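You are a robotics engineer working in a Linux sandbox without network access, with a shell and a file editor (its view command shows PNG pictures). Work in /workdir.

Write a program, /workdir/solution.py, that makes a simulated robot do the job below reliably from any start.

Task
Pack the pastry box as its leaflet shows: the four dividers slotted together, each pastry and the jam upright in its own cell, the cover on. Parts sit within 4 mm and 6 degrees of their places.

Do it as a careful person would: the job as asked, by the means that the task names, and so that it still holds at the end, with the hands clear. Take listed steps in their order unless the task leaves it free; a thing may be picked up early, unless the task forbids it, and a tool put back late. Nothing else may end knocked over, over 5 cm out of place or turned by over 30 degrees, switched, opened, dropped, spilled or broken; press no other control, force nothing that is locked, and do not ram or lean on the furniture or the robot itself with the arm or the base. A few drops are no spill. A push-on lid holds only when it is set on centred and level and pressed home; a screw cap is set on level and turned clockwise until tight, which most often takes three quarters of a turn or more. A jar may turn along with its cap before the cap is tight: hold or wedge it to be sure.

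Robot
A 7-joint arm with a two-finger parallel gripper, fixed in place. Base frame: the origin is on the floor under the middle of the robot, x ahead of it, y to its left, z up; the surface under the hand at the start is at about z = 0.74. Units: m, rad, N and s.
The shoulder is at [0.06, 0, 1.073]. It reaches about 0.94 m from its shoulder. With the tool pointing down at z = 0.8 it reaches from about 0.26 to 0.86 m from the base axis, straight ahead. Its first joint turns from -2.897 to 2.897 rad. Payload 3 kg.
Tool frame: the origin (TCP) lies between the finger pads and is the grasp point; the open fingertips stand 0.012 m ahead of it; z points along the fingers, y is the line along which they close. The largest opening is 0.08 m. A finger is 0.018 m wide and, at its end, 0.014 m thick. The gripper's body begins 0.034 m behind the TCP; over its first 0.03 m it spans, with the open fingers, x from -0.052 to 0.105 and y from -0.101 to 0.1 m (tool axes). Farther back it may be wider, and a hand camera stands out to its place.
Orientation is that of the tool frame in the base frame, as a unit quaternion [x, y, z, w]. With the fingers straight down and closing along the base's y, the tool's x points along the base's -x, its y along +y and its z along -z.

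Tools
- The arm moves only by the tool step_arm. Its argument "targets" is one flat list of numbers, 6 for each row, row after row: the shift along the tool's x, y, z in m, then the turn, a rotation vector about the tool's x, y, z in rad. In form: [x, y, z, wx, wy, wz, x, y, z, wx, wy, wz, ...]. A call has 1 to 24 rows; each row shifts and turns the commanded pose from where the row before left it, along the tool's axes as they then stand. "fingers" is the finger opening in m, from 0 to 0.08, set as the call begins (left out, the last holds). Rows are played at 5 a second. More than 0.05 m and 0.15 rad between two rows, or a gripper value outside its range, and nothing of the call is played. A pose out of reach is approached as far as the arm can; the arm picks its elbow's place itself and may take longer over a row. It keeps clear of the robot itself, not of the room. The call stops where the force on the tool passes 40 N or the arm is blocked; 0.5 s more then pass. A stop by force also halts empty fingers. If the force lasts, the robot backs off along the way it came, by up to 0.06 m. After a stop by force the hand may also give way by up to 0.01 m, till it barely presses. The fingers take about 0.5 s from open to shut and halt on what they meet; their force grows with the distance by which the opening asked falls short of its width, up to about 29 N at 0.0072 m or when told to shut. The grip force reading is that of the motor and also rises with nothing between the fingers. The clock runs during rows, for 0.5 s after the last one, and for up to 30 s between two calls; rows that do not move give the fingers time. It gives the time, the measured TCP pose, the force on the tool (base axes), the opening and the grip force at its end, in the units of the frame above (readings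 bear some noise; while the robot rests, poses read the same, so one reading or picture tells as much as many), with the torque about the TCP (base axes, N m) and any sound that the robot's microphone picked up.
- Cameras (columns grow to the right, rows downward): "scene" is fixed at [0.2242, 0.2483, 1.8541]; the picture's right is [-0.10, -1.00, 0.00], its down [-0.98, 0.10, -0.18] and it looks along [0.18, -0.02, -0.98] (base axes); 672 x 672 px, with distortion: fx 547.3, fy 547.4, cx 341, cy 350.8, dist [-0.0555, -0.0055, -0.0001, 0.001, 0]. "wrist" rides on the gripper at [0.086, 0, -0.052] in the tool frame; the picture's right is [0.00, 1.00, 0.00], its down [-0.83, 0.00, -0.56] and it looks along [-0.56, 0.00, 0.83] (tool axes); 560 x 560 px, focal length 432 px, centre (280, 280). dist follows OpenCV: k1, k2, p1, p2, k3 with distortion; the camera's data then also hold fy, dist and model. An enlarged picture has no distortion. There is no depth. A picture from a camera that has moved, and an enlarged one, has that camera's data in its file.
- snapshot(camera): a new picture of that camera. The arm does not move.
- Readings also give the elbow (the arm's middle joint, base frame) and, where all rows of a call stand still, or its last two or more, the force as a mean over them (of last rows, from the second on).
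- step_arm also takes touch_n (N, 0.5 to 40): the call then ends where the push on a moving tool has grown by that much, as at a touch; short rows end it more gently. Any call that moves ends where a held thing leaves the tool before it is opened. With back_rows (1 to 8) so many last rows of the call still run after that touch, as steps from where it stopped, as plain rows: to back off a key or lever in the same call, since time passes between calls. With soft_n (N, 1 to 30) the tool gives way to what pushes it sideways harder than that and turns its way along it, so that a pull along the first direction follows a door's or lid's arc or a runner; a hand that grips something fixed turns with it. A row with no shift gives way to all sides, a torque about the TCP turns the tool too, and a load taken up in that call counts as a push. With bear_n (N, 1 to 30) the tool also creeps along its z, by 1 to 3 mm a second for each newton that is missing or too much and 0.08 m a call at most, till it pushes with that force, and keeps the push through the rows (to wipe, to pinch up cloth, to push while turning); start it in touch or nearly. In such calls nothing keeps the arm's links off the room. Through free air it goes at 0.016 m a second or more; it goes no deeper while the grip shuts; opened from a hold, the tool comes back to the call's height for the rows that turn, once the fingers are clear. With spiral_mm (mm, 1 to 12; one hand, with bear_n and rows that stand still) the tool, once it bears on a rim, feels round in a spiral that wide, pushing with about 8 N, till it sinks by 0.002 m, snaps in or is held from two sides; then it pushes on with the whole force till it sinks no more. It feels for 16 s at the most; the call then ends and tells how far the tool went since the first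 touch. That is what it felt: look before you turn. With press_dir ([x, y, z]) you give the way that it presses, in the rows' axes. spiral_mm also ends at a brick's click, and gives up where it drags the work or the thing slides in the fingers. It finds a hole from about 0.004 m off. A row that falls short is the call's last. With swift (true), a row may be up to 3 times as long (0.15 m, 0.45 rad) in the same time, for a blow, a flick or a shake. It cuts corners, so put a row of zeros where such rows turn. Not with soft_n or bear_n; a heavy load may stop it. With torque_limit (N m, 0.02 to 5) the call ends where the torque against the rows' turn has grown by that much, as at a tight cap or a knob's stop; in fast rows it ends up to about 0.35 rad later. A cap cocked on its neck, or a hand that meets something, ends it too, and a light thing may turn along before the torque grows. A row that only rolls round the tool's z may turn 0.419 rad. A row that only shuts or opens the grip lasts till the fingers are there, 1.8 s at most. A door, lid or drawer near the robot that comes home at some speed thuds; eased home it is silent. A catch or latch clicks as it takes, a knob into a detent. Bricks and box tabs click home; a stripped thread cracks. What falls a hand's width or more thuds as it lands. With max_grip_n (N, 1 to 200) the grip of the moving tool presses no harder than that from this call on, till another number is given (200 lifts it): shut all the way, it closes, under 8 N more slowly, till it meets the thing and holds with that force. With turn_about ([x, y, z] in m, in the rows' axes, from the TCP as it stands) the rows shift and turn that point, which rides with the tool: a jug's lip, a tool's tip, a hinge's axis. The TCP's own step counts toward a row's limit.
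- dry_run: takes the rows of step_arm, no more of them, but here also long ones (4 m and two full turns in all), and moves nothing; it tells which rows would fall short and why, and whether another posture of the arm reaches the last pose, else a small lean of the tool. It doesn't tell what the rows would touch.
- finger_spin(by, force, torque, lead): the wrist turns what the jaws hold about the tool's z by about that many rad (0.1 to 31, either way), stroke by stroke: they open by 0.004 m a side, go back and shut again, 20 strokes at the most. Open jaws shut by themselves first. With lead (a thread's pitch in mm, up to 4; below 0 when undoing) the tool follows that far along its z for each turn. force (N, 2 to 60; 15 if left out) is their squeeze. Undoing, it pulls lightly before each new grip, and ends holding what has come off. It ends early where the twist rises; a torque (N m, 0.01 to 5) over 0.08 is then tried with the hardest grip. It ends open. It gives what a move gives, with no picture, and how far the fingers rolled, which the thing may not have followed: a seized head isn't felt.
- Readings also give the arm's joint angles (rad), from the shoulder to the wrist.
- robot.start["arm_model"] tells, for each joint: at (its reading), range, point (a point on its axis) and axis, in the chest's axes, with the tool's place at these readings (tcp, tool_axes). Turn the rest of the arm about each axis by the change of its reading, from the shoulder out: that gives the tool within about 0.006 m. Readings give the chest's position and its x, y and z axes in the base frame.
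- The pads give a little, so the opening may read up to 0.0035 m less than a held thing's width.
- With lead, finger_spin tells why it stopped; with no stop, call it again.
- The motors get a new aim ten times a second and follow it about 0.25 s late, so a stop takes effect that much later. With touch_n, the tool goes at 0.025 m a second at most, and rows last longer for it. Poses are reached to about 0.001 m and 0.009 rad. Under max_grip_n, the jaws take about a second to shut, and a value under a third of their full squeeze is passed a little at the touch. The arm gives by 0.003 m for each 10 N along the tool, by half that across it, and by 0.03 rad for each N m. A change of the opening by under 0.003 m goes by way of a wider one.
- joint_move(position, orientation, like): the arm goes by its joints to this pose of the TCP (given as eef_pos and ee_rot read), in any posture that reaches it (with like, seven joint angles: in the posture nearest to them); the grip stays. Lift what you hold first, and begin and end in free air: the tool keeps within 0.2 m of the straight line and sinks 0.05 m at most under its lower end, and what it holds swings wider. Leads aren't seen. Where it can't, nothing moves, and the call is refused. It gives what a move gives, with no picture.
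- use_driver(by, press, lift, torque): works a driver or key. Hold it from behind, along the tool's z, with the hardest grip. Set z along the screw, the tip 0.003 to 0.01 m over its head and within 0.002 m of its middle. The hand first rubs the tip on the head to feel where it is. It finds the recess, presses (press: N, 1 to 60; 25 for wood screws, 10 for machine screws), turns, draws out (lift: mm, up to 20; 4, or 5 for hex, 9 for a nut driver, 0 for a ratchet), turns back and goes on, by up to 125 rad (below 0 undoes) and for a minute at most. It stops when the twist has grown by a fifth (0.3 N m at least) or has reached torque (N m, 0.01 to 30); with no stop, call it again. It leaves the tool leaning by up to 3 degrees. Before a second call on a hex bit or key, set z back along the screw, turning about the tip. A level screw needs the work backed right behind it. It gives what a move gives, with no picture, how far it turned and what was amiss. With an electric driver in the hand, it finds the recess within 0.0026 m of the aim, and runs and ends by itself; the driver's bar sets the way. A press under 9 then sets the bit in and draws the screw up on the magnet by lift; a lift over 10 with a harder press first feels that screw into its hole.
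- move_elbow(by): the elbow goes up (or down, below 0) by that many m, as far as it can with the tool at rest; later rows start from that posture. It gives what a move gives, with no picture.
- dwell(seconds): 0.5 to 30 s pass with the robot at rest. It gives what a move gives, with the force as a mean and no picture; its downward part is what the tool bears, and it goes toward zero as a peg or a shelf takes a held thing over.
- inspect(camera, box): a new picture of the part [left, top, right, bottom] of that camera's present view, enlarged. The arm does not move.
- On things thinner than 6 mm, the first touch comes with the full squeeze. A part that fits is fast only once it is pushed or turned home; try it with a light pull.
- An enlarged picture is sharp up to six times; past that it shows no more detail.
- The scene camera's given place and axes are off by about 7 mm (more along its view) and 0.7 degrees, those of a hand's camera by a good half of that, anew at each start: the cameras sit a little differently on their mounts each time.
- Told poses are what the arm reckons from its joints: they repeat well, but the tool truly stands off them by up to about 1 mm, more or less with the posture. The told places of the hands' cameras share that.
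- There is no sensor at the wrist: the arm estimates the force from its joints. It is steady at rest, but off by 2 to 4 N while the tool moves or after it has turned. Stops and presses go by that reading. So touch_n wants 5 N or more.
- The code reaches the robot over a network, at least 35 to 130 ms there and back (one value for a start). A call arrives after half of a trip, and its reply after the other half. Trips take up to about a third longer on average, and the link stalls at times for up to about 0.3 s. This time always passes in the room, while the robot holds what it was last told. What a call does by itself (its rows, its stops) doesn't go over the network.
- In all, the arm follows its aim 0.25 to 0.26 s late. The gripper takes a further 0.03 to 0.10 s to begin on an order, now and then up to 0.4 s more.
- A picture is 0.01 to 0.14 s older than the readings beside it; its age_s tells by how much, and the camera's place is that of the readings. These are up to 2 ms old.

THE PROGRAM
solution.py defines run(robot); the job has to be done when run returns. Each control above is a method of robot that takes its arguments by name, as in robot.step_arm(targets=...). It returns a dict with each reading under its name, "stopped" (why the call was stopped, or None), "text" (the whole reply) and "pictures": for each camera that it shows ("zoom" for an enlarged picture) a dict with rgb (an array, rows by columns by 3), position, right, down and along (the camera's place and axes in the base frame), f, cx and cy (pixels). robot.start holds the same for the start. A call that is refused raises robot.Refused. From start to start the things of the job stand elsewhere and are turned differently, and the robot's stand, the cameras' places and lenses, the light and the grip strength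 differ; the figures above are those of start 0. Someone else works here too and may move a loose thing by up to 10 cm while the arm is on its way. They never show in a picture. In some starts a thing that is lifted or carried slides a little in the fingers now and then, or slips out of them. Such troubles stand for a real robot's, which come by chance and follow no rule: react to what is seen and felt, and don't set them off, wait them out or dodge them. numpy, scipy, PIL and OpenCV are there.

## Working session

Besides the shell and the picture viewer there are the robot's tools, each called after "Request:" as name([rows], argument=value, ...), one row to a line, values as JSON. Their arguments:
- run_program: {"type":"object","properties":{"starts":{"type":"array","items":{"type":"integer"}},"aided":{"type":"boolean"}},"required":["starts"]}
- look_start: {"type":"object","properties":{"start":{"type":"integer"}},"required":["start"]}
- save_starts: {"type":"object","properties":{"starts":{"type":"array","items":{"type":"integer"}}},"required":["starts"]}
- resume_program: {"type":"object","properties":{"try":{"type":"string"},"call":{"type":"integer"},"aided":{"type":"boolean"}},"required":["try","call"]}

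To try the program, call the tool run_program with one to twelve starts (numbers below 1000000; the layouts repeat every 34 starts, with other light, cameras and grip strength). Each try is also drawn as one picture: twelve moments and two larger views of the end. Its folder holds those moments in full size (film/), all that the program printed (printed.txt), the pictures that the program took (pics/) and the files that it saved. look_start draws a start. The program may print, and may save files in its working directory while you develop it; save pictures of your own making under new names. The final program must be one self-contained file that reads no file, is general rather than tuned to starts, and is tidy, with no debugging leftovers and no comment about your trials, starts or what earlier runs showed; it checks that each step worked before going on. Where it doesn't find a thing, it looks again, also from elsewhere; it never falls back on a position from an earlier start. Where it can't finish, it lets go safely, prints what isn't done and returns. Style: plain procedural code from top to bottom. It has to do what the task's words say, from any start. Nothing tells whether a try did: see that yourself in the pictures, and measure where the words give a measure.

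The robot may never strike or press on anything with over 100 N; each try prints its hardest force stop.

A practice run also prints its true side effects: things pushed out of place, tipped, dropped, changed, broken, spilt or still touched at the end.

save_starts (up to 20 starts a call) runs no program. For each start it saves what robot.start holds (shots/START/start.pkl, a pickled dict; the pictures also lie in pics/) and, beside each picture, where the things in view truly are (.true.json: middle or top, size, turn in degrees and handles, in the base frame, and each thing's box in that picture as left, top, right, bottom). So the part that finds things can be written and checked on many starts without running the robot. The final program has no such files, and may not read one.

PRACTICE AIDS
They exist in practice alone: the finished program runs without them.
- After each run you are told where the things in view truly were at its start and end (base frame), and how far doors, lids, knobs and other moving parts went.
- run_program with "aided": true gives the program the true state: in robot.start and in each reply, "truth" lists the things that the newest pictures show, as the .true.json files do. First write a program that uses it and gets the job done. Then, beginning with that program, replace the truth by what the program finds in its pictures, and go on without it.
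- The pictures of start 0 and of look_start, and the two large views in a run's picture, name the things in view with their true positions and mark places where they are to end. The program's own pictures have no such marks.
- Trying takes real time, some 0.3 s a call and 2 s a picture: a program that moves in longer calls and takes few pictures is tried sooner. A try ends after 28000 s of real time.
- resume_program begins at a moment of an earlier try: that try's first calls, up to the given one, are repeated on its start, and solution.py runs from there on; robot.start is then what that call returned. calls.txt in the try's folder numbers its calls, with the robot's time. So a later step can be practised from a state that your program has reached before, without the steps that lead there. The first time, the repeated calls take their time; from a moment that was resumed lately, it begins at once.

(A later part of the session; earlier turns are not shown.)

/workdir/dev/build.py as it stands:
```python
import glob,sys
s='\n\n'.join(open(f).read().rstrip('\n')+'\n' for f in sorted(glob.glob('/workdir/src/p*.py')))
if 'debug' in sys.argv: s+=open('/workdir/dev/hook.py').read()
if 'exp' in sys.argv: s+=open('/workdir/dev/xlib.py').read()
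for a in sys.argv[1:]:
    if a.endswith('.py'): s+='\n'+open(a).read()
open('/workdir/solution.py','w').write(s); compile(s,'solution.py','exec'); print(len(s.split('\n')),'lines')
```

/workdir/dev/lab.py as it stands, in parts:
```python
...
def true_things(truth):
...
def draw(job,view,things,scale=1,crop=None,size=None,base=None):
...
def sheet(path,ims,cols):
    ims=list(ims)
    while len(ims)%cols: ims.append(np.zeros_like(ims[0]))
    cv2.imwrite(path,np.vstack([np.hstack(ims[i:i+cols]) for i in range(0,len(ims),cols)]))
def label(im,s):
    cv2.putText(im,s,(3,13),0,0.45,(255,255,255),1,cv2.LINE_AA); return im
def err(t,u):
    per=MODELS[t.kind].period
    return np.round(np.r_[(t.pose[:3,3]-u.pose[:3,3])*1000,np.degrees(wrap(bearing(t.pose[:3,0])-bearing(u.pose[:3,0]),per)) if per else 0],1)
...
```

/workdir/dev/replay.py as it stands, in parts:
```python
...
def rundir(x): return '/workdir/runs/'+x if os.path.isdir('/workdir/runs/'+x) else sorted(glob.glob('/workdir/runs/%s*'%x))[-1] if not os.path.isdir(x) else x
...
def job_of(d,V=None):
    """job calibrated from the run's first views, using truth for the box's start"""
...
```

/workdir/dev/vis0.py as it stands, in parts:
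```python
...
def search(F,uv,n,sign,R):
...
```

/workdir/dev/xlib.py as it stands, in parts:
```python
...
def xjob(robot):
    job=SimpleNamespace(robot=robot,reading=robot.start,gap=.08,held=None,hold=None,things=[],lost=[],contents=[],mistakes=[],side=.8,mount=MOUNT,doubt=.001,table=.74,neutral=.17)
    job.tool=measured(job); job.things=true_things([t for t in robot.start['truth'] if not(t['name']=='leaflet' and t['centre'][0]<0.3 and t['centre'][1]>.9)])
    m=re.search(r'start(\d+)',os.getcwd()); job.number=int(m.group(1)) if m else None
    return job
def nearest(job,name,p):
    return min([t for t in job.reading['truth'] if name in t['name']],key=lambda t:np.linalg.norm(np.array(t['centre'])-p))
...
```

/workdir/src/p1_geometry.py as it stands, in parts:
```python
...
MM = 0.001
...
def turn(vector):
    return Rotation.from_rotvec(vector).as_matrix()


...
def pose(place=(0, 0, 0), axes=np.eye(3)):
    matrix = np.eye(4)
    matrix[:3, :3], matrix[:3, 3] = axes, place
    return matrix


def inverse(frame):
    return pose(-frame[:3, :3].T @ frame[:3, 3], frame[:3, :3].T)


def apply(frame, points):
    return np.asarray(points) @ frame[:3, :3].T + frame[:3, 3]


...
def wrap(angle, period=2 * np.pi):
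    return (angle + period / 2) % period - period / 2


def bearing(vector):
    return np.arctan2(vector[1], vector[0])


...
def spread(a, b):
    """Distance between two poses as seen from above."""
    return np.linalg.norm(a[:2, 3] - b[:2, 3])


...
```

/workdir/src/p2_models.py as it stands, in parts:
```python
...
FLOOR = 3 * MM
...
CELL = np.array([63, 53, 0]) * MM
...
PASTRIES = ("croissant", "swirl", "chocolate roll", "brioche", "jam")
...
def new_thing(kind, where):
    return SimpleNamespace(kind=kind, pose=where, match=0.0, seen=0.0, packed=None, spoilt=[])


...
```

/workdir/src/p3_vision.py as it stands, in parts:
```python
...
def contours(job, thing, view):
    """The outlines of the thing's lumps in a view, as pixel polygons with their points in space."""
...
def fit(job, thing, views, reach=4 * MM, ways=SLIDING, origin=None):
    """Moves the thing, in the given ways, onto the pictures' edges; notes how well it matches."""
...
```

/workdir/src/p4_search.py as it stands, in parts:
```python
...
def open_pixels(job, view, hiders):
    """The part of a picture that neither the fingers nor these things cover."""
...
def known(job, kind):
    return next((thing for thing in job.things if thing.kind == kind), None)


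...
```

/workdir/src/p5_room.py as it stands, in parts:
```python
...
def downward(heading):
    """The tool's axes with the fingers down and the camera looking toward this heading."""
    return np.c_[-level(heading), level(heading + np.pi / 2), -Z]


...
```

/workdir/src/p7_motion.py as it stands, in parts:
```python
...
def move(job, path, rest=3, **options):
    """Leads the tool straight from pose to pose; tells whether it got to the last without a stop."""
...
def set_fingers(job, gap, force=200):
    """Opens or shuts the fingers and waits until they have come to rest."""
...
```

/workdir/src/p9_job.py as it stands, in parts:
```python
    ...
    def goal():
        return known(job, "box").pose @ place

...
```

Request:
run_program(starts=[2,36], aided=true)

```text
start 2: the program ran to its end; ended at 102 s after 51 calls; force stops 0; side effects: none; picture: runs/018_start2/film.png
truly, at the start (base frame, m): pastry box middle [0.427, 0.41, 0.752], turned -44.0 degrees; long divider middle [0.293, 0.647, 0.752], turned -45.0 degrees; short divider middle [0.336, 0.689, 0.752], turned -45.0 degrees; long divider middle [0.428, 0.67, 0.75], turned -45.0 degrees; short divider middle [0.357, 0.711, 0.752], turned -45.0 degrees; mini chocolate roll middle [0.241, 0.383, 0.755], turned 60.0 degrees; mini cinnamon swirl middle [0.506, 0.211, 0.756], turned -100.0 degrees; mini croissant middle [0.574, 0.173, 0.757], turned -9.0 degrees; mini brioche middle [0.585, 0.468, 0.759], turned 62.0 degrees; mini jam pot middle [0.614, 0.106, 0.762], turned -45.0 degrees; mini brioche middle [0.474, 0.113, 0.759], turned -76.0 degrees; mini croissant middle [0.599, 0.015, 0.756], turned -75.0 degrees; mini cinnamon swirl middle [0.757, 0.115, 0.755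], turned -81.0 degrees; mini chocolate roll middle [0.581, 0.285, 0.757], turned -122.0 degrees; box cover middle [0.166, 0.562, 0.779], turned 116.0 degrees; feed shelf middle [0.03, 0.709, 0.75], turned 45.0 degrees
truly, at the end (base frame, m): pastry box middle [0.427, 0.41, 0.752], turned -44.0 degrees; long divider middle [0.293, 0.647, 0.752], turned -45.0 degrees; short divider middle [0.336, 0.689, 0.752], turned -45.0 degrees; mini chocolate roll middle [0.241, 0.383, 0.755], turned 60.0 degrees; mini cinnamon swirl middle [0.506, 0.211, 0.756], turned -100.0 degrees; mini croissant middle [0.57, 0.173, 0.757], turned -12.0 degrees; mini jam pot middle [0.614, 0.106, 0.762], turned -45.0 degrees; mini brioche middle [0.474, 0.113, 0.759], turned -76.0 degrees; mini croissant middle [0.599, 0.015, 0.756], turned -75.0 degrees; mini cinnamon swirl middle [0.757, 0.115, 0.755], turned -81.0 degrees; mini chocolate roll middle [0.581, 0.285, 0.757], turned -122.0 degrees; box cover middle [0.166, 0.562, 0.779], turned 116.0 degrees; pastry pan middle [0.617, 0.211, 0.753], turned -45.0 degrees
['box', 'cover', 'rack']
no room 30 4
no room 45 4
no room 60 4
75 4 gap 47.5 47.5 rise -0.5 shift [6. 3. 0.] lift [ 6.  2. 13.] dyaw 9.0 tilt 0
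90 3.5 gap 54.1 54.1 rise 0.2 shift [0. 0. 0.] lift [ 0.  0. 12.] dyaw 0.0 tilt 0
-30 7 gap 37.6 37.6 rise 0.4 shift [-1. -1.  0.] lift [ 0. -1. 11.] dyaw -2.0 tilt 0
-45 7 gap 39.3 39.3 rise -0.3 shift [-4. -2.  0.] lift [-3. -1. 12.] dyaw -5.0 tilt 0
-60 7 gap 44.6 44.6 rise -0.2 shift [-6. -1.  0.] lift [-6. -1. 13.] dyaw -5.0 tilt 1

start 36: the program ran to its end; ended at 105 s after 53 calls; force stops 0; side effects: none; picture: runs/018_start36/film.png
truly, at the start (base frame, m): pastry box middle [0.427, 0.41, 0.752], turned -44.0 degrees; long divider middle [0.293, 0.647, 0.752], turned -45.0 degrees; short divider middle [0.336, 0.689, 0.752], turned -45.0 degrees; long divider middle [0.428, 0.67, 0.75], turned -45.0 degrees; short divider middle [0.357, 0.711, 0.752], turned -45.0 degrees; mini chocolate roll middle [0.241, 0.383, 0.755], turned 60.0 degrees; mini cinnamon swirl middle [0.506, 0.211, 0.756], turned -100.0 degrees; mini croissant middle [0.574, 0.173, 0.757], turned -9.0 degrees; mini brioche middle [0.585, 0.468, 0.759], turned 62.0 degrees; mini jam pot middle [0.614, 0.106, 0.762], turned -45.0 degrees; mini brioche middle [0.474, 0.113, 0.759], turned -76.0 degrees; mini croissant middle [0.599, 0.015, 0.756], turned -75.0 degrees; mini cinnamon swirl middle [0.757, 0.115, 0.755], turned -81.0 degrees; mini chocolate roll middle [0.581, 0.285, 0.757], turned -122.0 degrees; box cover middle [0.166, 0.562, 0.779], turned 116.0 degrees
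truly, at the end (base frame, m): pastry box middle [0.427, 0.41, 0.752], turned -44.0 degrees; long divider middle [0.293, 0.647, 0.752], turned -45.0 degrees; short divider middle [0.336, 0.689, 0.752], turned -45.0 degrees; long divider middle [0.428, 0.67, 0.75], turned -45.0 degrees; short divider middle [0.357, 0.711, 0.752], turned -45.0 degrees; mini chocolate roll middle [0.241, 0.383, 0.755], turned 60.0 degrees; mini cinnamon swirl middle [0.506, 0.211, 0.756], turned -100.0 degrees; mini croissant middle [0.565, 0.181, 0.757], turned -47.0 degrees; mini brioche middle [0.585, 0.468, 0.759], turned 62.0 degrees; mini jam pot middle [0.614, 0.106, 0.762], turned -45.0 degrees; mini brioche middle [0.474, 0.113, 0.759], turned -76.0 degrees; mini chocolate roll middle [0.581, 0.285, 0.757], turned -122.0 degrees; box cover middle [0.166, 0.562, 0.779], turned 116.0 degrees; pastry pan middle [0.617, 0.211, 0.753], turned -45.0 degrees
['box', 'cover', 'rack']
20 15 gap 38.0 38.0 rise -0.5 shift [0. 0. 0.] lift [ 1.  0. 13.] dyaw 0.0 tilt 1
30 15 gap 37.2 37.2 rise 0.1 shift [ 0. -1.  0.] lift [ 0.  0. 12.] dyaw -1.0 tilt 0
no room 30 11
-20 11 gap 36.8 36.8 rise 0.2 shift [0. 1. 0.] lift [ 0.  0. 12.] dyaw -1.0 tilt 0
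no room 40 10
-75 5.5 gap 44.0 44.0 rise -0.2 shift [-6.  9.  0.] lift [-7.  9. 13.] dyaw -17.0 tilt 0
no room 90 5.5
-60 5.5 gap 39.2 39.2 rise -0.1 shift [-3.  0.  0.] lift [-3.  0. 12.] dyaw -20.0 tilt 0
```

```bash
cd /workdir
sed -n 140,146p runs/015_start1/calls.txt | cut -c1-120
cat > dev/x4.py <<'E'
def run(robot):
    job=xjob(robot); job.gap=robot.start['finger_gap']; c=np.array([.382,.439,.759]); name='croissant'
    box=known(job,'box'); t=nearest(job,name,c); goal=box.pose@pose(CELL*np.sign(apply(inverse(box.pose),c))*(1,1,0)+FLOOR*Z)
    if abs(wrap(bearing(goal[:3,0])-np.radians(t['yaw'])))>1.5: goal=goal@pose(axes=turn(np.pi*Z))
    def now():
        t=nearest(job,name,c); return pose(np.r_[t['centre'][:2],.743],turn(np.radians(t['yaw'])*Z)),t['tilt']
    def rel(p): l=inverse(goal)@p; return np.r_[l[:2,3]*1000,np.degrees(bearing(l[:3,0]))]
    h0=bearing(-job.tool[:3,0]); flip=0 if abs(wrap(h0-bearing(goal[:3,0])))<1.5 else np.pi
    def at(p,tip): return p@pose((tip+12)*MM*Z,downward(flip))
    for force,tip,want in ((2,24,(0,0,10)),(2,24,(0,0,0)),(4,24,(0,0,-12)),(4,24,(0,0,0)),(3,24,(0,4,0)),(3,24,(0,-3,0)),(3,24,(2,0,0)),(3,24,(-1,0,0)),(3,25.5,(0,0,15)),(3,25.5,(0,0,0)),(6,24,(0,0,15)),(6,24,(0,0,0))):
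        p,_=now(); w=goal@pose((want[0]*MM,want[1]*MM,0),turn(np.radians(want[2])*Z))
        set_fingers(job,.044); move(job,[at(p,tip+10),at(p,tip)],touch_n=8)
        set_fingers(job,0,force); g=job.gap; z=job.reading['eef_pos'][2]-at(p,tip)[2,3]; a=now()
        move(job,[at(w,tip)]); b=now(); g2=job.reading['finger_gap']
        set_fingers(job,.044); move(job,[at(w,tip+10)]); e=now(); bx=nearest(job,'pastry box',c)
        print('F',force,'tip',tip,'want',want,'gap %.1f %.1f rise %.1f'%(g*1000,g2*1000,z*1000),rel(p),rel(a[0]),rel(b[0]),'end',rel(e[0]),'tilt',a[1],b[1],e[1],'box',(np.array(bx['centre'][:2])-box.pose[:2,3])*1000)
E
python dev/build.py exp dev/x4.py
```

```text
140 266.3 s step_arm
141 267.7 s step_arm
142 269.2 s step_arm
143 269.3 s snapshot
144 271.9 s step_arm
145 277.3 s step_arm
146 279.3 s joint_move
1674 lines
```

Request:
resume_program(try="runs/015_start1", call=142, aided=true)

```text
start 1: the program ran to its end; ended at 403 s after 84 calls; force stops 0; side effects: none; picture: runs/019_start1/film.png
truly, at the start (base frame, m): pastry box middle [0.435, 0.373, 0.752], turned -10.0 degrees; long divider middle [0.293, 0.576, 0.752], turned -45.0 degrees; short divider middle [0.336, 0.619, 0.752], turned -45.0 degrees; long divider middle [0.315, 0.598, 0.752], turned -45.0 degrees; short divider middle [0.357, 0.64, 0.752], turned -45.0 degrees; mini chocolate roll middle [0.284, 0.276, 0.755], turned 64.0 degrees; mini cinnamon swirl middle [0.827, 0.233, 0.755], turned -48.0 degrees; mini croissant middle [0.397, 0.14, 0.756], turned 51.0 degrees; mini brioche middle [0.709, 0.107, 0.761], turned -59.0 degrees; mini jam pot middle [0.663, 0.192, 0.762], turned 159.0 degrees; mini brioche middle [0.527, -0.016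, 0.759], turned 131.0 degrees; mini croissant middle [0.559, 0.193, 0.757], turned -1.0 degrees; mini cinnamon swirl middle [0.675, -0.004, 0.755], turned -175.0 degrees; mini chocolate roll middle [0.578, -0.052, 0.755], turned -124.0 degrees; box cover middle [0.16, 0.505, 0.78], turned 85.0 degrees; pastry pan middle [0.617, 0.14, 0.753], turned -45.0 degrees
truly, at the end (base frame, m): pastry box middle [0.437, 0.378, 0.752], turned -10.0 degrees; long divider middle [0.442, 0.405, 0.753], turned -10.0 degrees; short divider middle [0.468, 0.373, 0.753], turned -101.0 degrees; long divider middle [0.432, 0.352, 0.753], turned -10.0 degrees; short divider middle [0.406, 0.385, 0.753], turned -100.0 degrees; mini cinnamon swirl middle [0.827, 0.233, 0.755], turned -48.0 degrees; mini croissant middle [0.383, 0.438, 0.759], turned -14.0 degrees; mini brioche middle [0.709, 0.107, 0.761], turned -59.0 degrees; mini jam pot middle [0.663, 0.192, 0.762], turned 159.0 degrees; mini brioche middle [0.527, -0.016, 0.759], turned 131.0 degrees; mini croissant middle [0.559, 0.193, 0.757], turned -1.0 degrees; mini cinnamon swirl middle [0.675, -0.004, 0.755], turned -175.0 degrees; mini chocolate roll middle [0.578, -0.052, 0.755], turned -124.0 degrees; box cover middle [0.16, 0.505, 0.78], turned 85.0 degrees; leaflet middle [0.644, 0.581, 0.873], turned -40.0 degrees; pastry pan middle [0.617, 0.14, 0.753], turned -45.0 degrees
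F 2 tip 24 want (0, 0, 10) gap 24.2 24.2 rise 2.8 [-0.1 -0.2  1. ] [ 0.  -1.1  1. ] [ 0.  -1.1  1. ] end [ 0.  -1.1  1. ] tilt 0 0 0 box [0. 0.]
F 2 tip 24 want (0, 0, 0) gap 26.4 26.6 rise 1.6 [ 0.  -1.1  1. ] [ 0.2 -2.1  1. ] [-0.9 -1.3  1. ] end [-0.9 -1.3 -0. ] tilt 0 0 0 box [0. 0.]
F 4 tip 24 want (0, 0, -12) gap 24.9 26.2 rise 2.3 [-0.9 -1.3 -0. ] [-0.8 -2.3 -0. ] [-0.9 -1.3 -1. ] end [-0.1 -0.2 -2. ] tilt 0 0 0 box [0. 1.]
F 4 tip 24 want (0, 0, 0) gap 24.0 24.4 rise 2.7 [-0.1 -0.2 -2. ] [-0.9 -1.3 -2. ] [-0.9 -1.3 -3. ] end [-1.1 -0.3 -4. ] tilt 0 0 0 box [0. 1.]
F 3 tip 24 want (0, 4, 0) gap 26.2 26.4 rise 1.7 [-1.1 -0.3 -4. ] [-0.9 -1.3 -4. ] [-0.5  1.8 -5. ] end [-0.7  2.8 -6. ] tilt 0 0 0 box [0. 1.]
F 3 tip 24 want (0, -3, 0) gap 27.3 27.3 rise 0.9 [-0.7  2.8 -6. ] [-0.5  1.8 -5. ] [-1.6 -3.5 -5. ] end [-1.6 -3.5 -5. ] tilt 0 0 0 box [0. 1.]
F 3 tip 24 want (2, 0, 0) gap 25.5 25.7 rise 1.9 [-1.6 -3.5 -5. ] [-1.4 -4.4 -6. ] [ 0.2 -2.1 -5. ] end [ 0.  -1.1 -8. ] tilt 0 0 0 box [1. 2.]
F 3 tip 24 want (-1, 0, 0) gap 26.4 26.4 rise 1.5 [ 0.  -1.1 -8. ] [ 0.2 -2.1 -8. ] [ 0.  -1.1 -7. ] end [ 1. -1. -8.] tilt 0 0 0 box [1. 2.]
F 3 tip 25.5 want (0, 0, 15) gap 25.1 24.0 rise 0.6 [ 1. -1. -8.] [ 0.2 -2.1 -8. ] [ 0.  -1.1 -4. ] end [ 0.  -1.1 -4. ] tilt 0 0 0 box [1. 3.]
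F 3 tip 25.5 want (0, 0, 0) gap 24.9 24.9 rise 0.7 [ 0.  -1.1 -4. ] [ 0.2 -2.1 -4. ] [ 0.  -1.1 -4. ] end [ 0.  -1.1 -4. ] tilt 0 0 0 box [1. 3.]
F 6 tip 24 want (0, 0, 15) gap 22.7 22.2 rise 3.3 [ 0.  -1.1 -4. ] [-0.9 -1.3 -5. ] [-0.1 -0.2 -3. ] end [-0.1 -0.2 -2. ] tilt 0 0 0 box [1. 3.]
F 6 tip 24 want (0, 0, 0) gap 23.3 23.1 rise 3.0 [-0.1 -0.2 -2. ] [ 0.  -1.1 -3. ] [ 0.  -1.1 -3. ] end [-0.1 -0.2 -4. ] tilt 0 0 0 box [1. 3.]
```

```bash
cd /workdir
cat > dev/t25.py <<'E'
exec(open('dev/lab.py').read())
import re
ims=[]
for d in sys.argv[1:]:
    job,V,T=job_of(d); job.things=[]
    D=open(rundir(d)+'/debug.txt').read().split('\n')
    for i,l in enumerate(D):
        if '  pick_up crois' in l:
            n0=int(l.split()[0]); end=[int(m.split()[0]) for m in D[i:] if 'check_laid crois' in m or ' lose ' in m][0]
            p=np.array([float(x) for x in re.search(r'@\[([^]]*)\]',l).group(1).split()])/1000
            s=d[4:]+' %d: '%n0
            for n in [n for n in V if n0<=n<=end]:
                v=V[n]; C=[t for t in v.truth if 'croiss' in t['name']]
                if not C: continue
                t=min(C,key=lambda t:np.linalg.norm(np.array(t['centre'])-(p if n==n0 else v.tool[:3,3])))
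                u=true_things([t])[0]
                if np.linalg.norm(u.pose[:3,3]-v.tool[:3,3])>.1 and n!=n0: continue
                g=fit(job,new_thing('croissant',u.pose),[v],4*MM)
                s+='| %s y%d e%.1f m%.2f '%('H' if v.gap<.04 else 'o',t['yaw'],err(g,u)[3],g.match)
                if v.gap<.04 and len(ims)<8: ims.append(label(draw(job,v,[g],crop=(apply(u.pose,.015*Z),.04),size=380),'%.1f'%err(g,u)[3]))
            print(s)
sheet('view/a.png',ims,4)
E
python dev/t25.py 015_start1 015_start5 015_start6 015_start9 015_start13
```

```text
start1 127: | o y51 e0.5 m0.85 | o y51 e-0.1 m0.83 | H y53 e-0.6 m0.72 | H y-9 e0.4 m0.71 
start1 318: | o y-1 e0.0 m0.80 | o y-1 e-0.7 m0.80 | H y-1 e0.5 m0.71 | H y-8 e-1.0 m0.72 
start5 132: | o y-17 e0.3 m0.84 | o y-17 e1.4 m0.77 | H y-17 e2.5 m0.77 | H y69 e1.7 m0.75 
start5 351: | o y76 e-0.6 m0.81 | o y76 e-0.7 m0.85 | H y76 e0.2 m0.75 
start5 372: | o y76 e0.5 m0.77 | o y76 e0.7 m0.80 | H y77 e0.1 m0.73 | H y71 e-0.5 m0.71 
start6 131: 
start6 316: | o y73 e-0.4 m0.82 | o y73 e-1.2 m0.82 | H y74 e-0.0 m0.75 | H y30 e-0.6 m0.70 
start9 132: | o y6 e1.4 m0.84 
start9 146: | o y2 e1.2 m0.82 | o y2 e0.4 m0.73 | H y2 e3.8 m0.73 | H y-45 e1.3 m0.75 
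start9 339: | o y-143 e0.3 m0.83 | o y-143 e-0.5 m0.75 | H y-141 e2.6 m0.73 | H y-146 e3.1 m0.73 | o y-146 e0.4 m0.76 
start9 358: | o y-146 e0.1 m0.82 | o y-146 e0.9 m0.81 | H y-145 e3.1 m0.74 | H y-42 e5.1 m0.62 | H y-42 e4.5 m0.68 | H y-41 e4.9 m0.58 | o y-41 e2.1 m0.77 
start9 381: | o y-41 e0.6 m0.75 | o y-41 e-0.3 m0.81 | H y-39 e-0.1 m0.70 | H y-41 e-0.8 m0.70 
start13 135: 
start13 319: | o y133 e-0.6 m0.83 | o y133 e0.7 m0.77 | H y135 e1.3 m0.77 | H y133 e1.3 m0.74 | o y133 e0.7 m0.73 
start13 339: | o y133 e1.2 m0.79 | o y133 e0.8 m0.75 | H y135 e2.2 m0.73 | H y-33 e2.1 m0.71 
```

View /workdir/view/a.png

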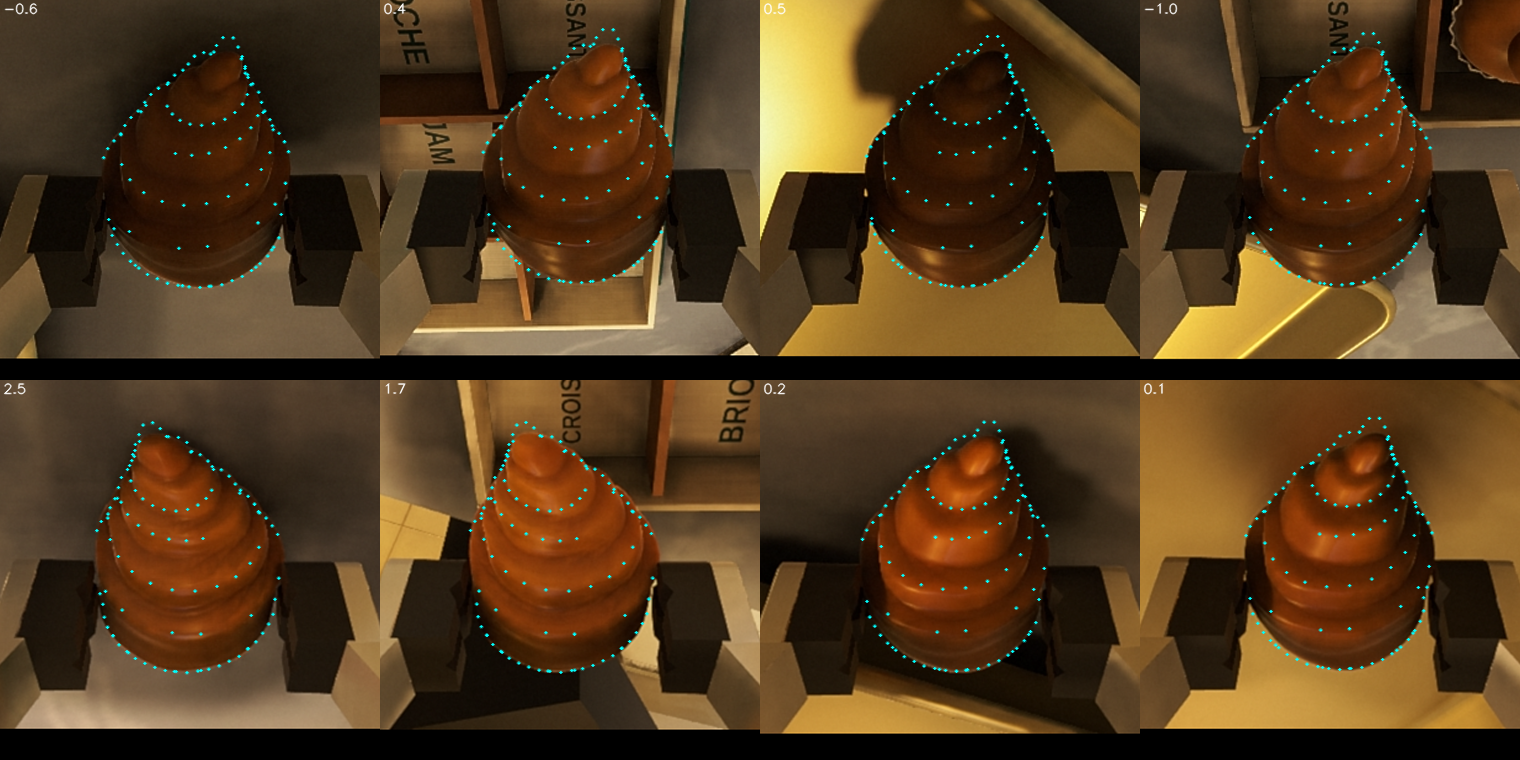

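```bash
cd /workdir && ls runs | tail -4
cat > dev/t26.py <<'E'
exec(open('dev/lab.py').read())
import re
def picture_shift(job,thing,a,b):
    mask=np.zeros(a.maps.shape[:2],np.uint8)
    for polygon,_,_ in contours(job,thing,a): cv2.fillConvexPoly(mask,polygon.astype(np.int32),1)
    mask&=open_pixels(job,a,())
    mask=mask.astype(bool)
    def detail(v):
        g=cv2.GaussianBlur(v.maps,(0,0),1.2); d=np.abs(cv2.Sobel(g,cv2.CV_32F,0,1)).sum(2); d=np.minimum(d,.6); return d-cv2.GaussianBlur(d,(0,0),5)
    A,B=detail(a),detail(b)
    sc=np.array([np.corrcoef(A[mask],np.roll(B,-k,0)[mask])[0,1] for k in range(-30,31)])
    return np.argmax(sc)-30,sc.max(),sc[30]
for d in sys.argv[1:]:
    job,V,T=job_of(d); job.things=[]; out=[]
    D=open(rundir(d)+'/debug.txt').read().split('\n'); first=None
    for l in D:
        if 'refit pick_up' in l:
            first=V[int(l.split()[0])]; k=re.search(r'(\w+)@',l).group(1); kind=[p for p in PASTRIES if p.startswith(k)][0]
            C=[t for t in true_things(first.truth) if t.kind==kind]; u=min(C,key=lambda t:np.linalg.norm(t.pose[:3,3]-first.tool[:3,3])) if C else None
            if u is None or spread(u.pose,first.tool)>.03: first=None
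        if ' hold ' in l and first and kind[:3] in l and len(out)<26:
            out.append('%s %d/%.2f'%(kind[:2],*picture_shift(job,u,first,V[int(l.split()[0])])[:2]))
    print(d[4:],' '.join(out))
E
python dev/t26.py 015_start1 015_start5 015_start6 015_start9 015_start13 012_start2
```

```text
017_start91
018_start2
018_start36
019_start1
start1 cr 0/0.41 sw 0/0.40 sw 0/0.39 ch -1/0.51 br 0/0.29 ja 0/0.43 br 0/0.38 ch 0/0.31 sw 0/0.41 cr -1/0.37
start5 cr 0/0.44 sw 10/0.15 sw 11/0.10 sw 11/0.11 ch 0/0.36 br 0/0.44 ja 0/0.62 br 0/0.49 ch 0/0.41 sw 0/0.46 cr 0/0.52
start6 sw 0/0.54 sw 0/0.54 ch 0/0.49 br 1/0.36 ja 0/0.43 br 0/0.43 ch 1/0.43 sw 0/0.73 cr 0/0.46
start9 cr 0/0.41 sw -1/0.38 ch -1/0.44 br 0/0.36 br 0/0.32 ja 0/0.50 br 0/0.31 ch -1/0.44 sw 0/0.53 sw 0/0.53 cr -1/0.48 cr -7/0.16 cr -6/0.17 cr -6/0.18 cr 0/0.54
start13 sw 0/0.51 ch -1/0.55 br 0/0.29 ja 0/0.63 br 1/0.34 ch 0/0.50 sw 0/0.48 sw 0/0.44 sw 0/0.43 cr -3/0.53 cr -1/0.33
start2 cr 0/0.38 sw 0/0.44 sw 0/0.42 sw 0/0.60 ch 0/0.42 br 0/0.37 ja -1/0.38 ja 2/0.35 ja 4/0.31 ja 4/0.31 ja 0/0.51 ja 4/0.38 ja 5/0.32 ja 6/0.31 ja 0/0.55 ja 2/0.30 ja 2/0.33 ja 2/0.32 ja 2/0.30 ja 0/0.54 ja 2/0.47 ja 3/0.44 ja 8/0.34 ja -17/0.23 ja -17/0.21 ja -15/0.22
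```

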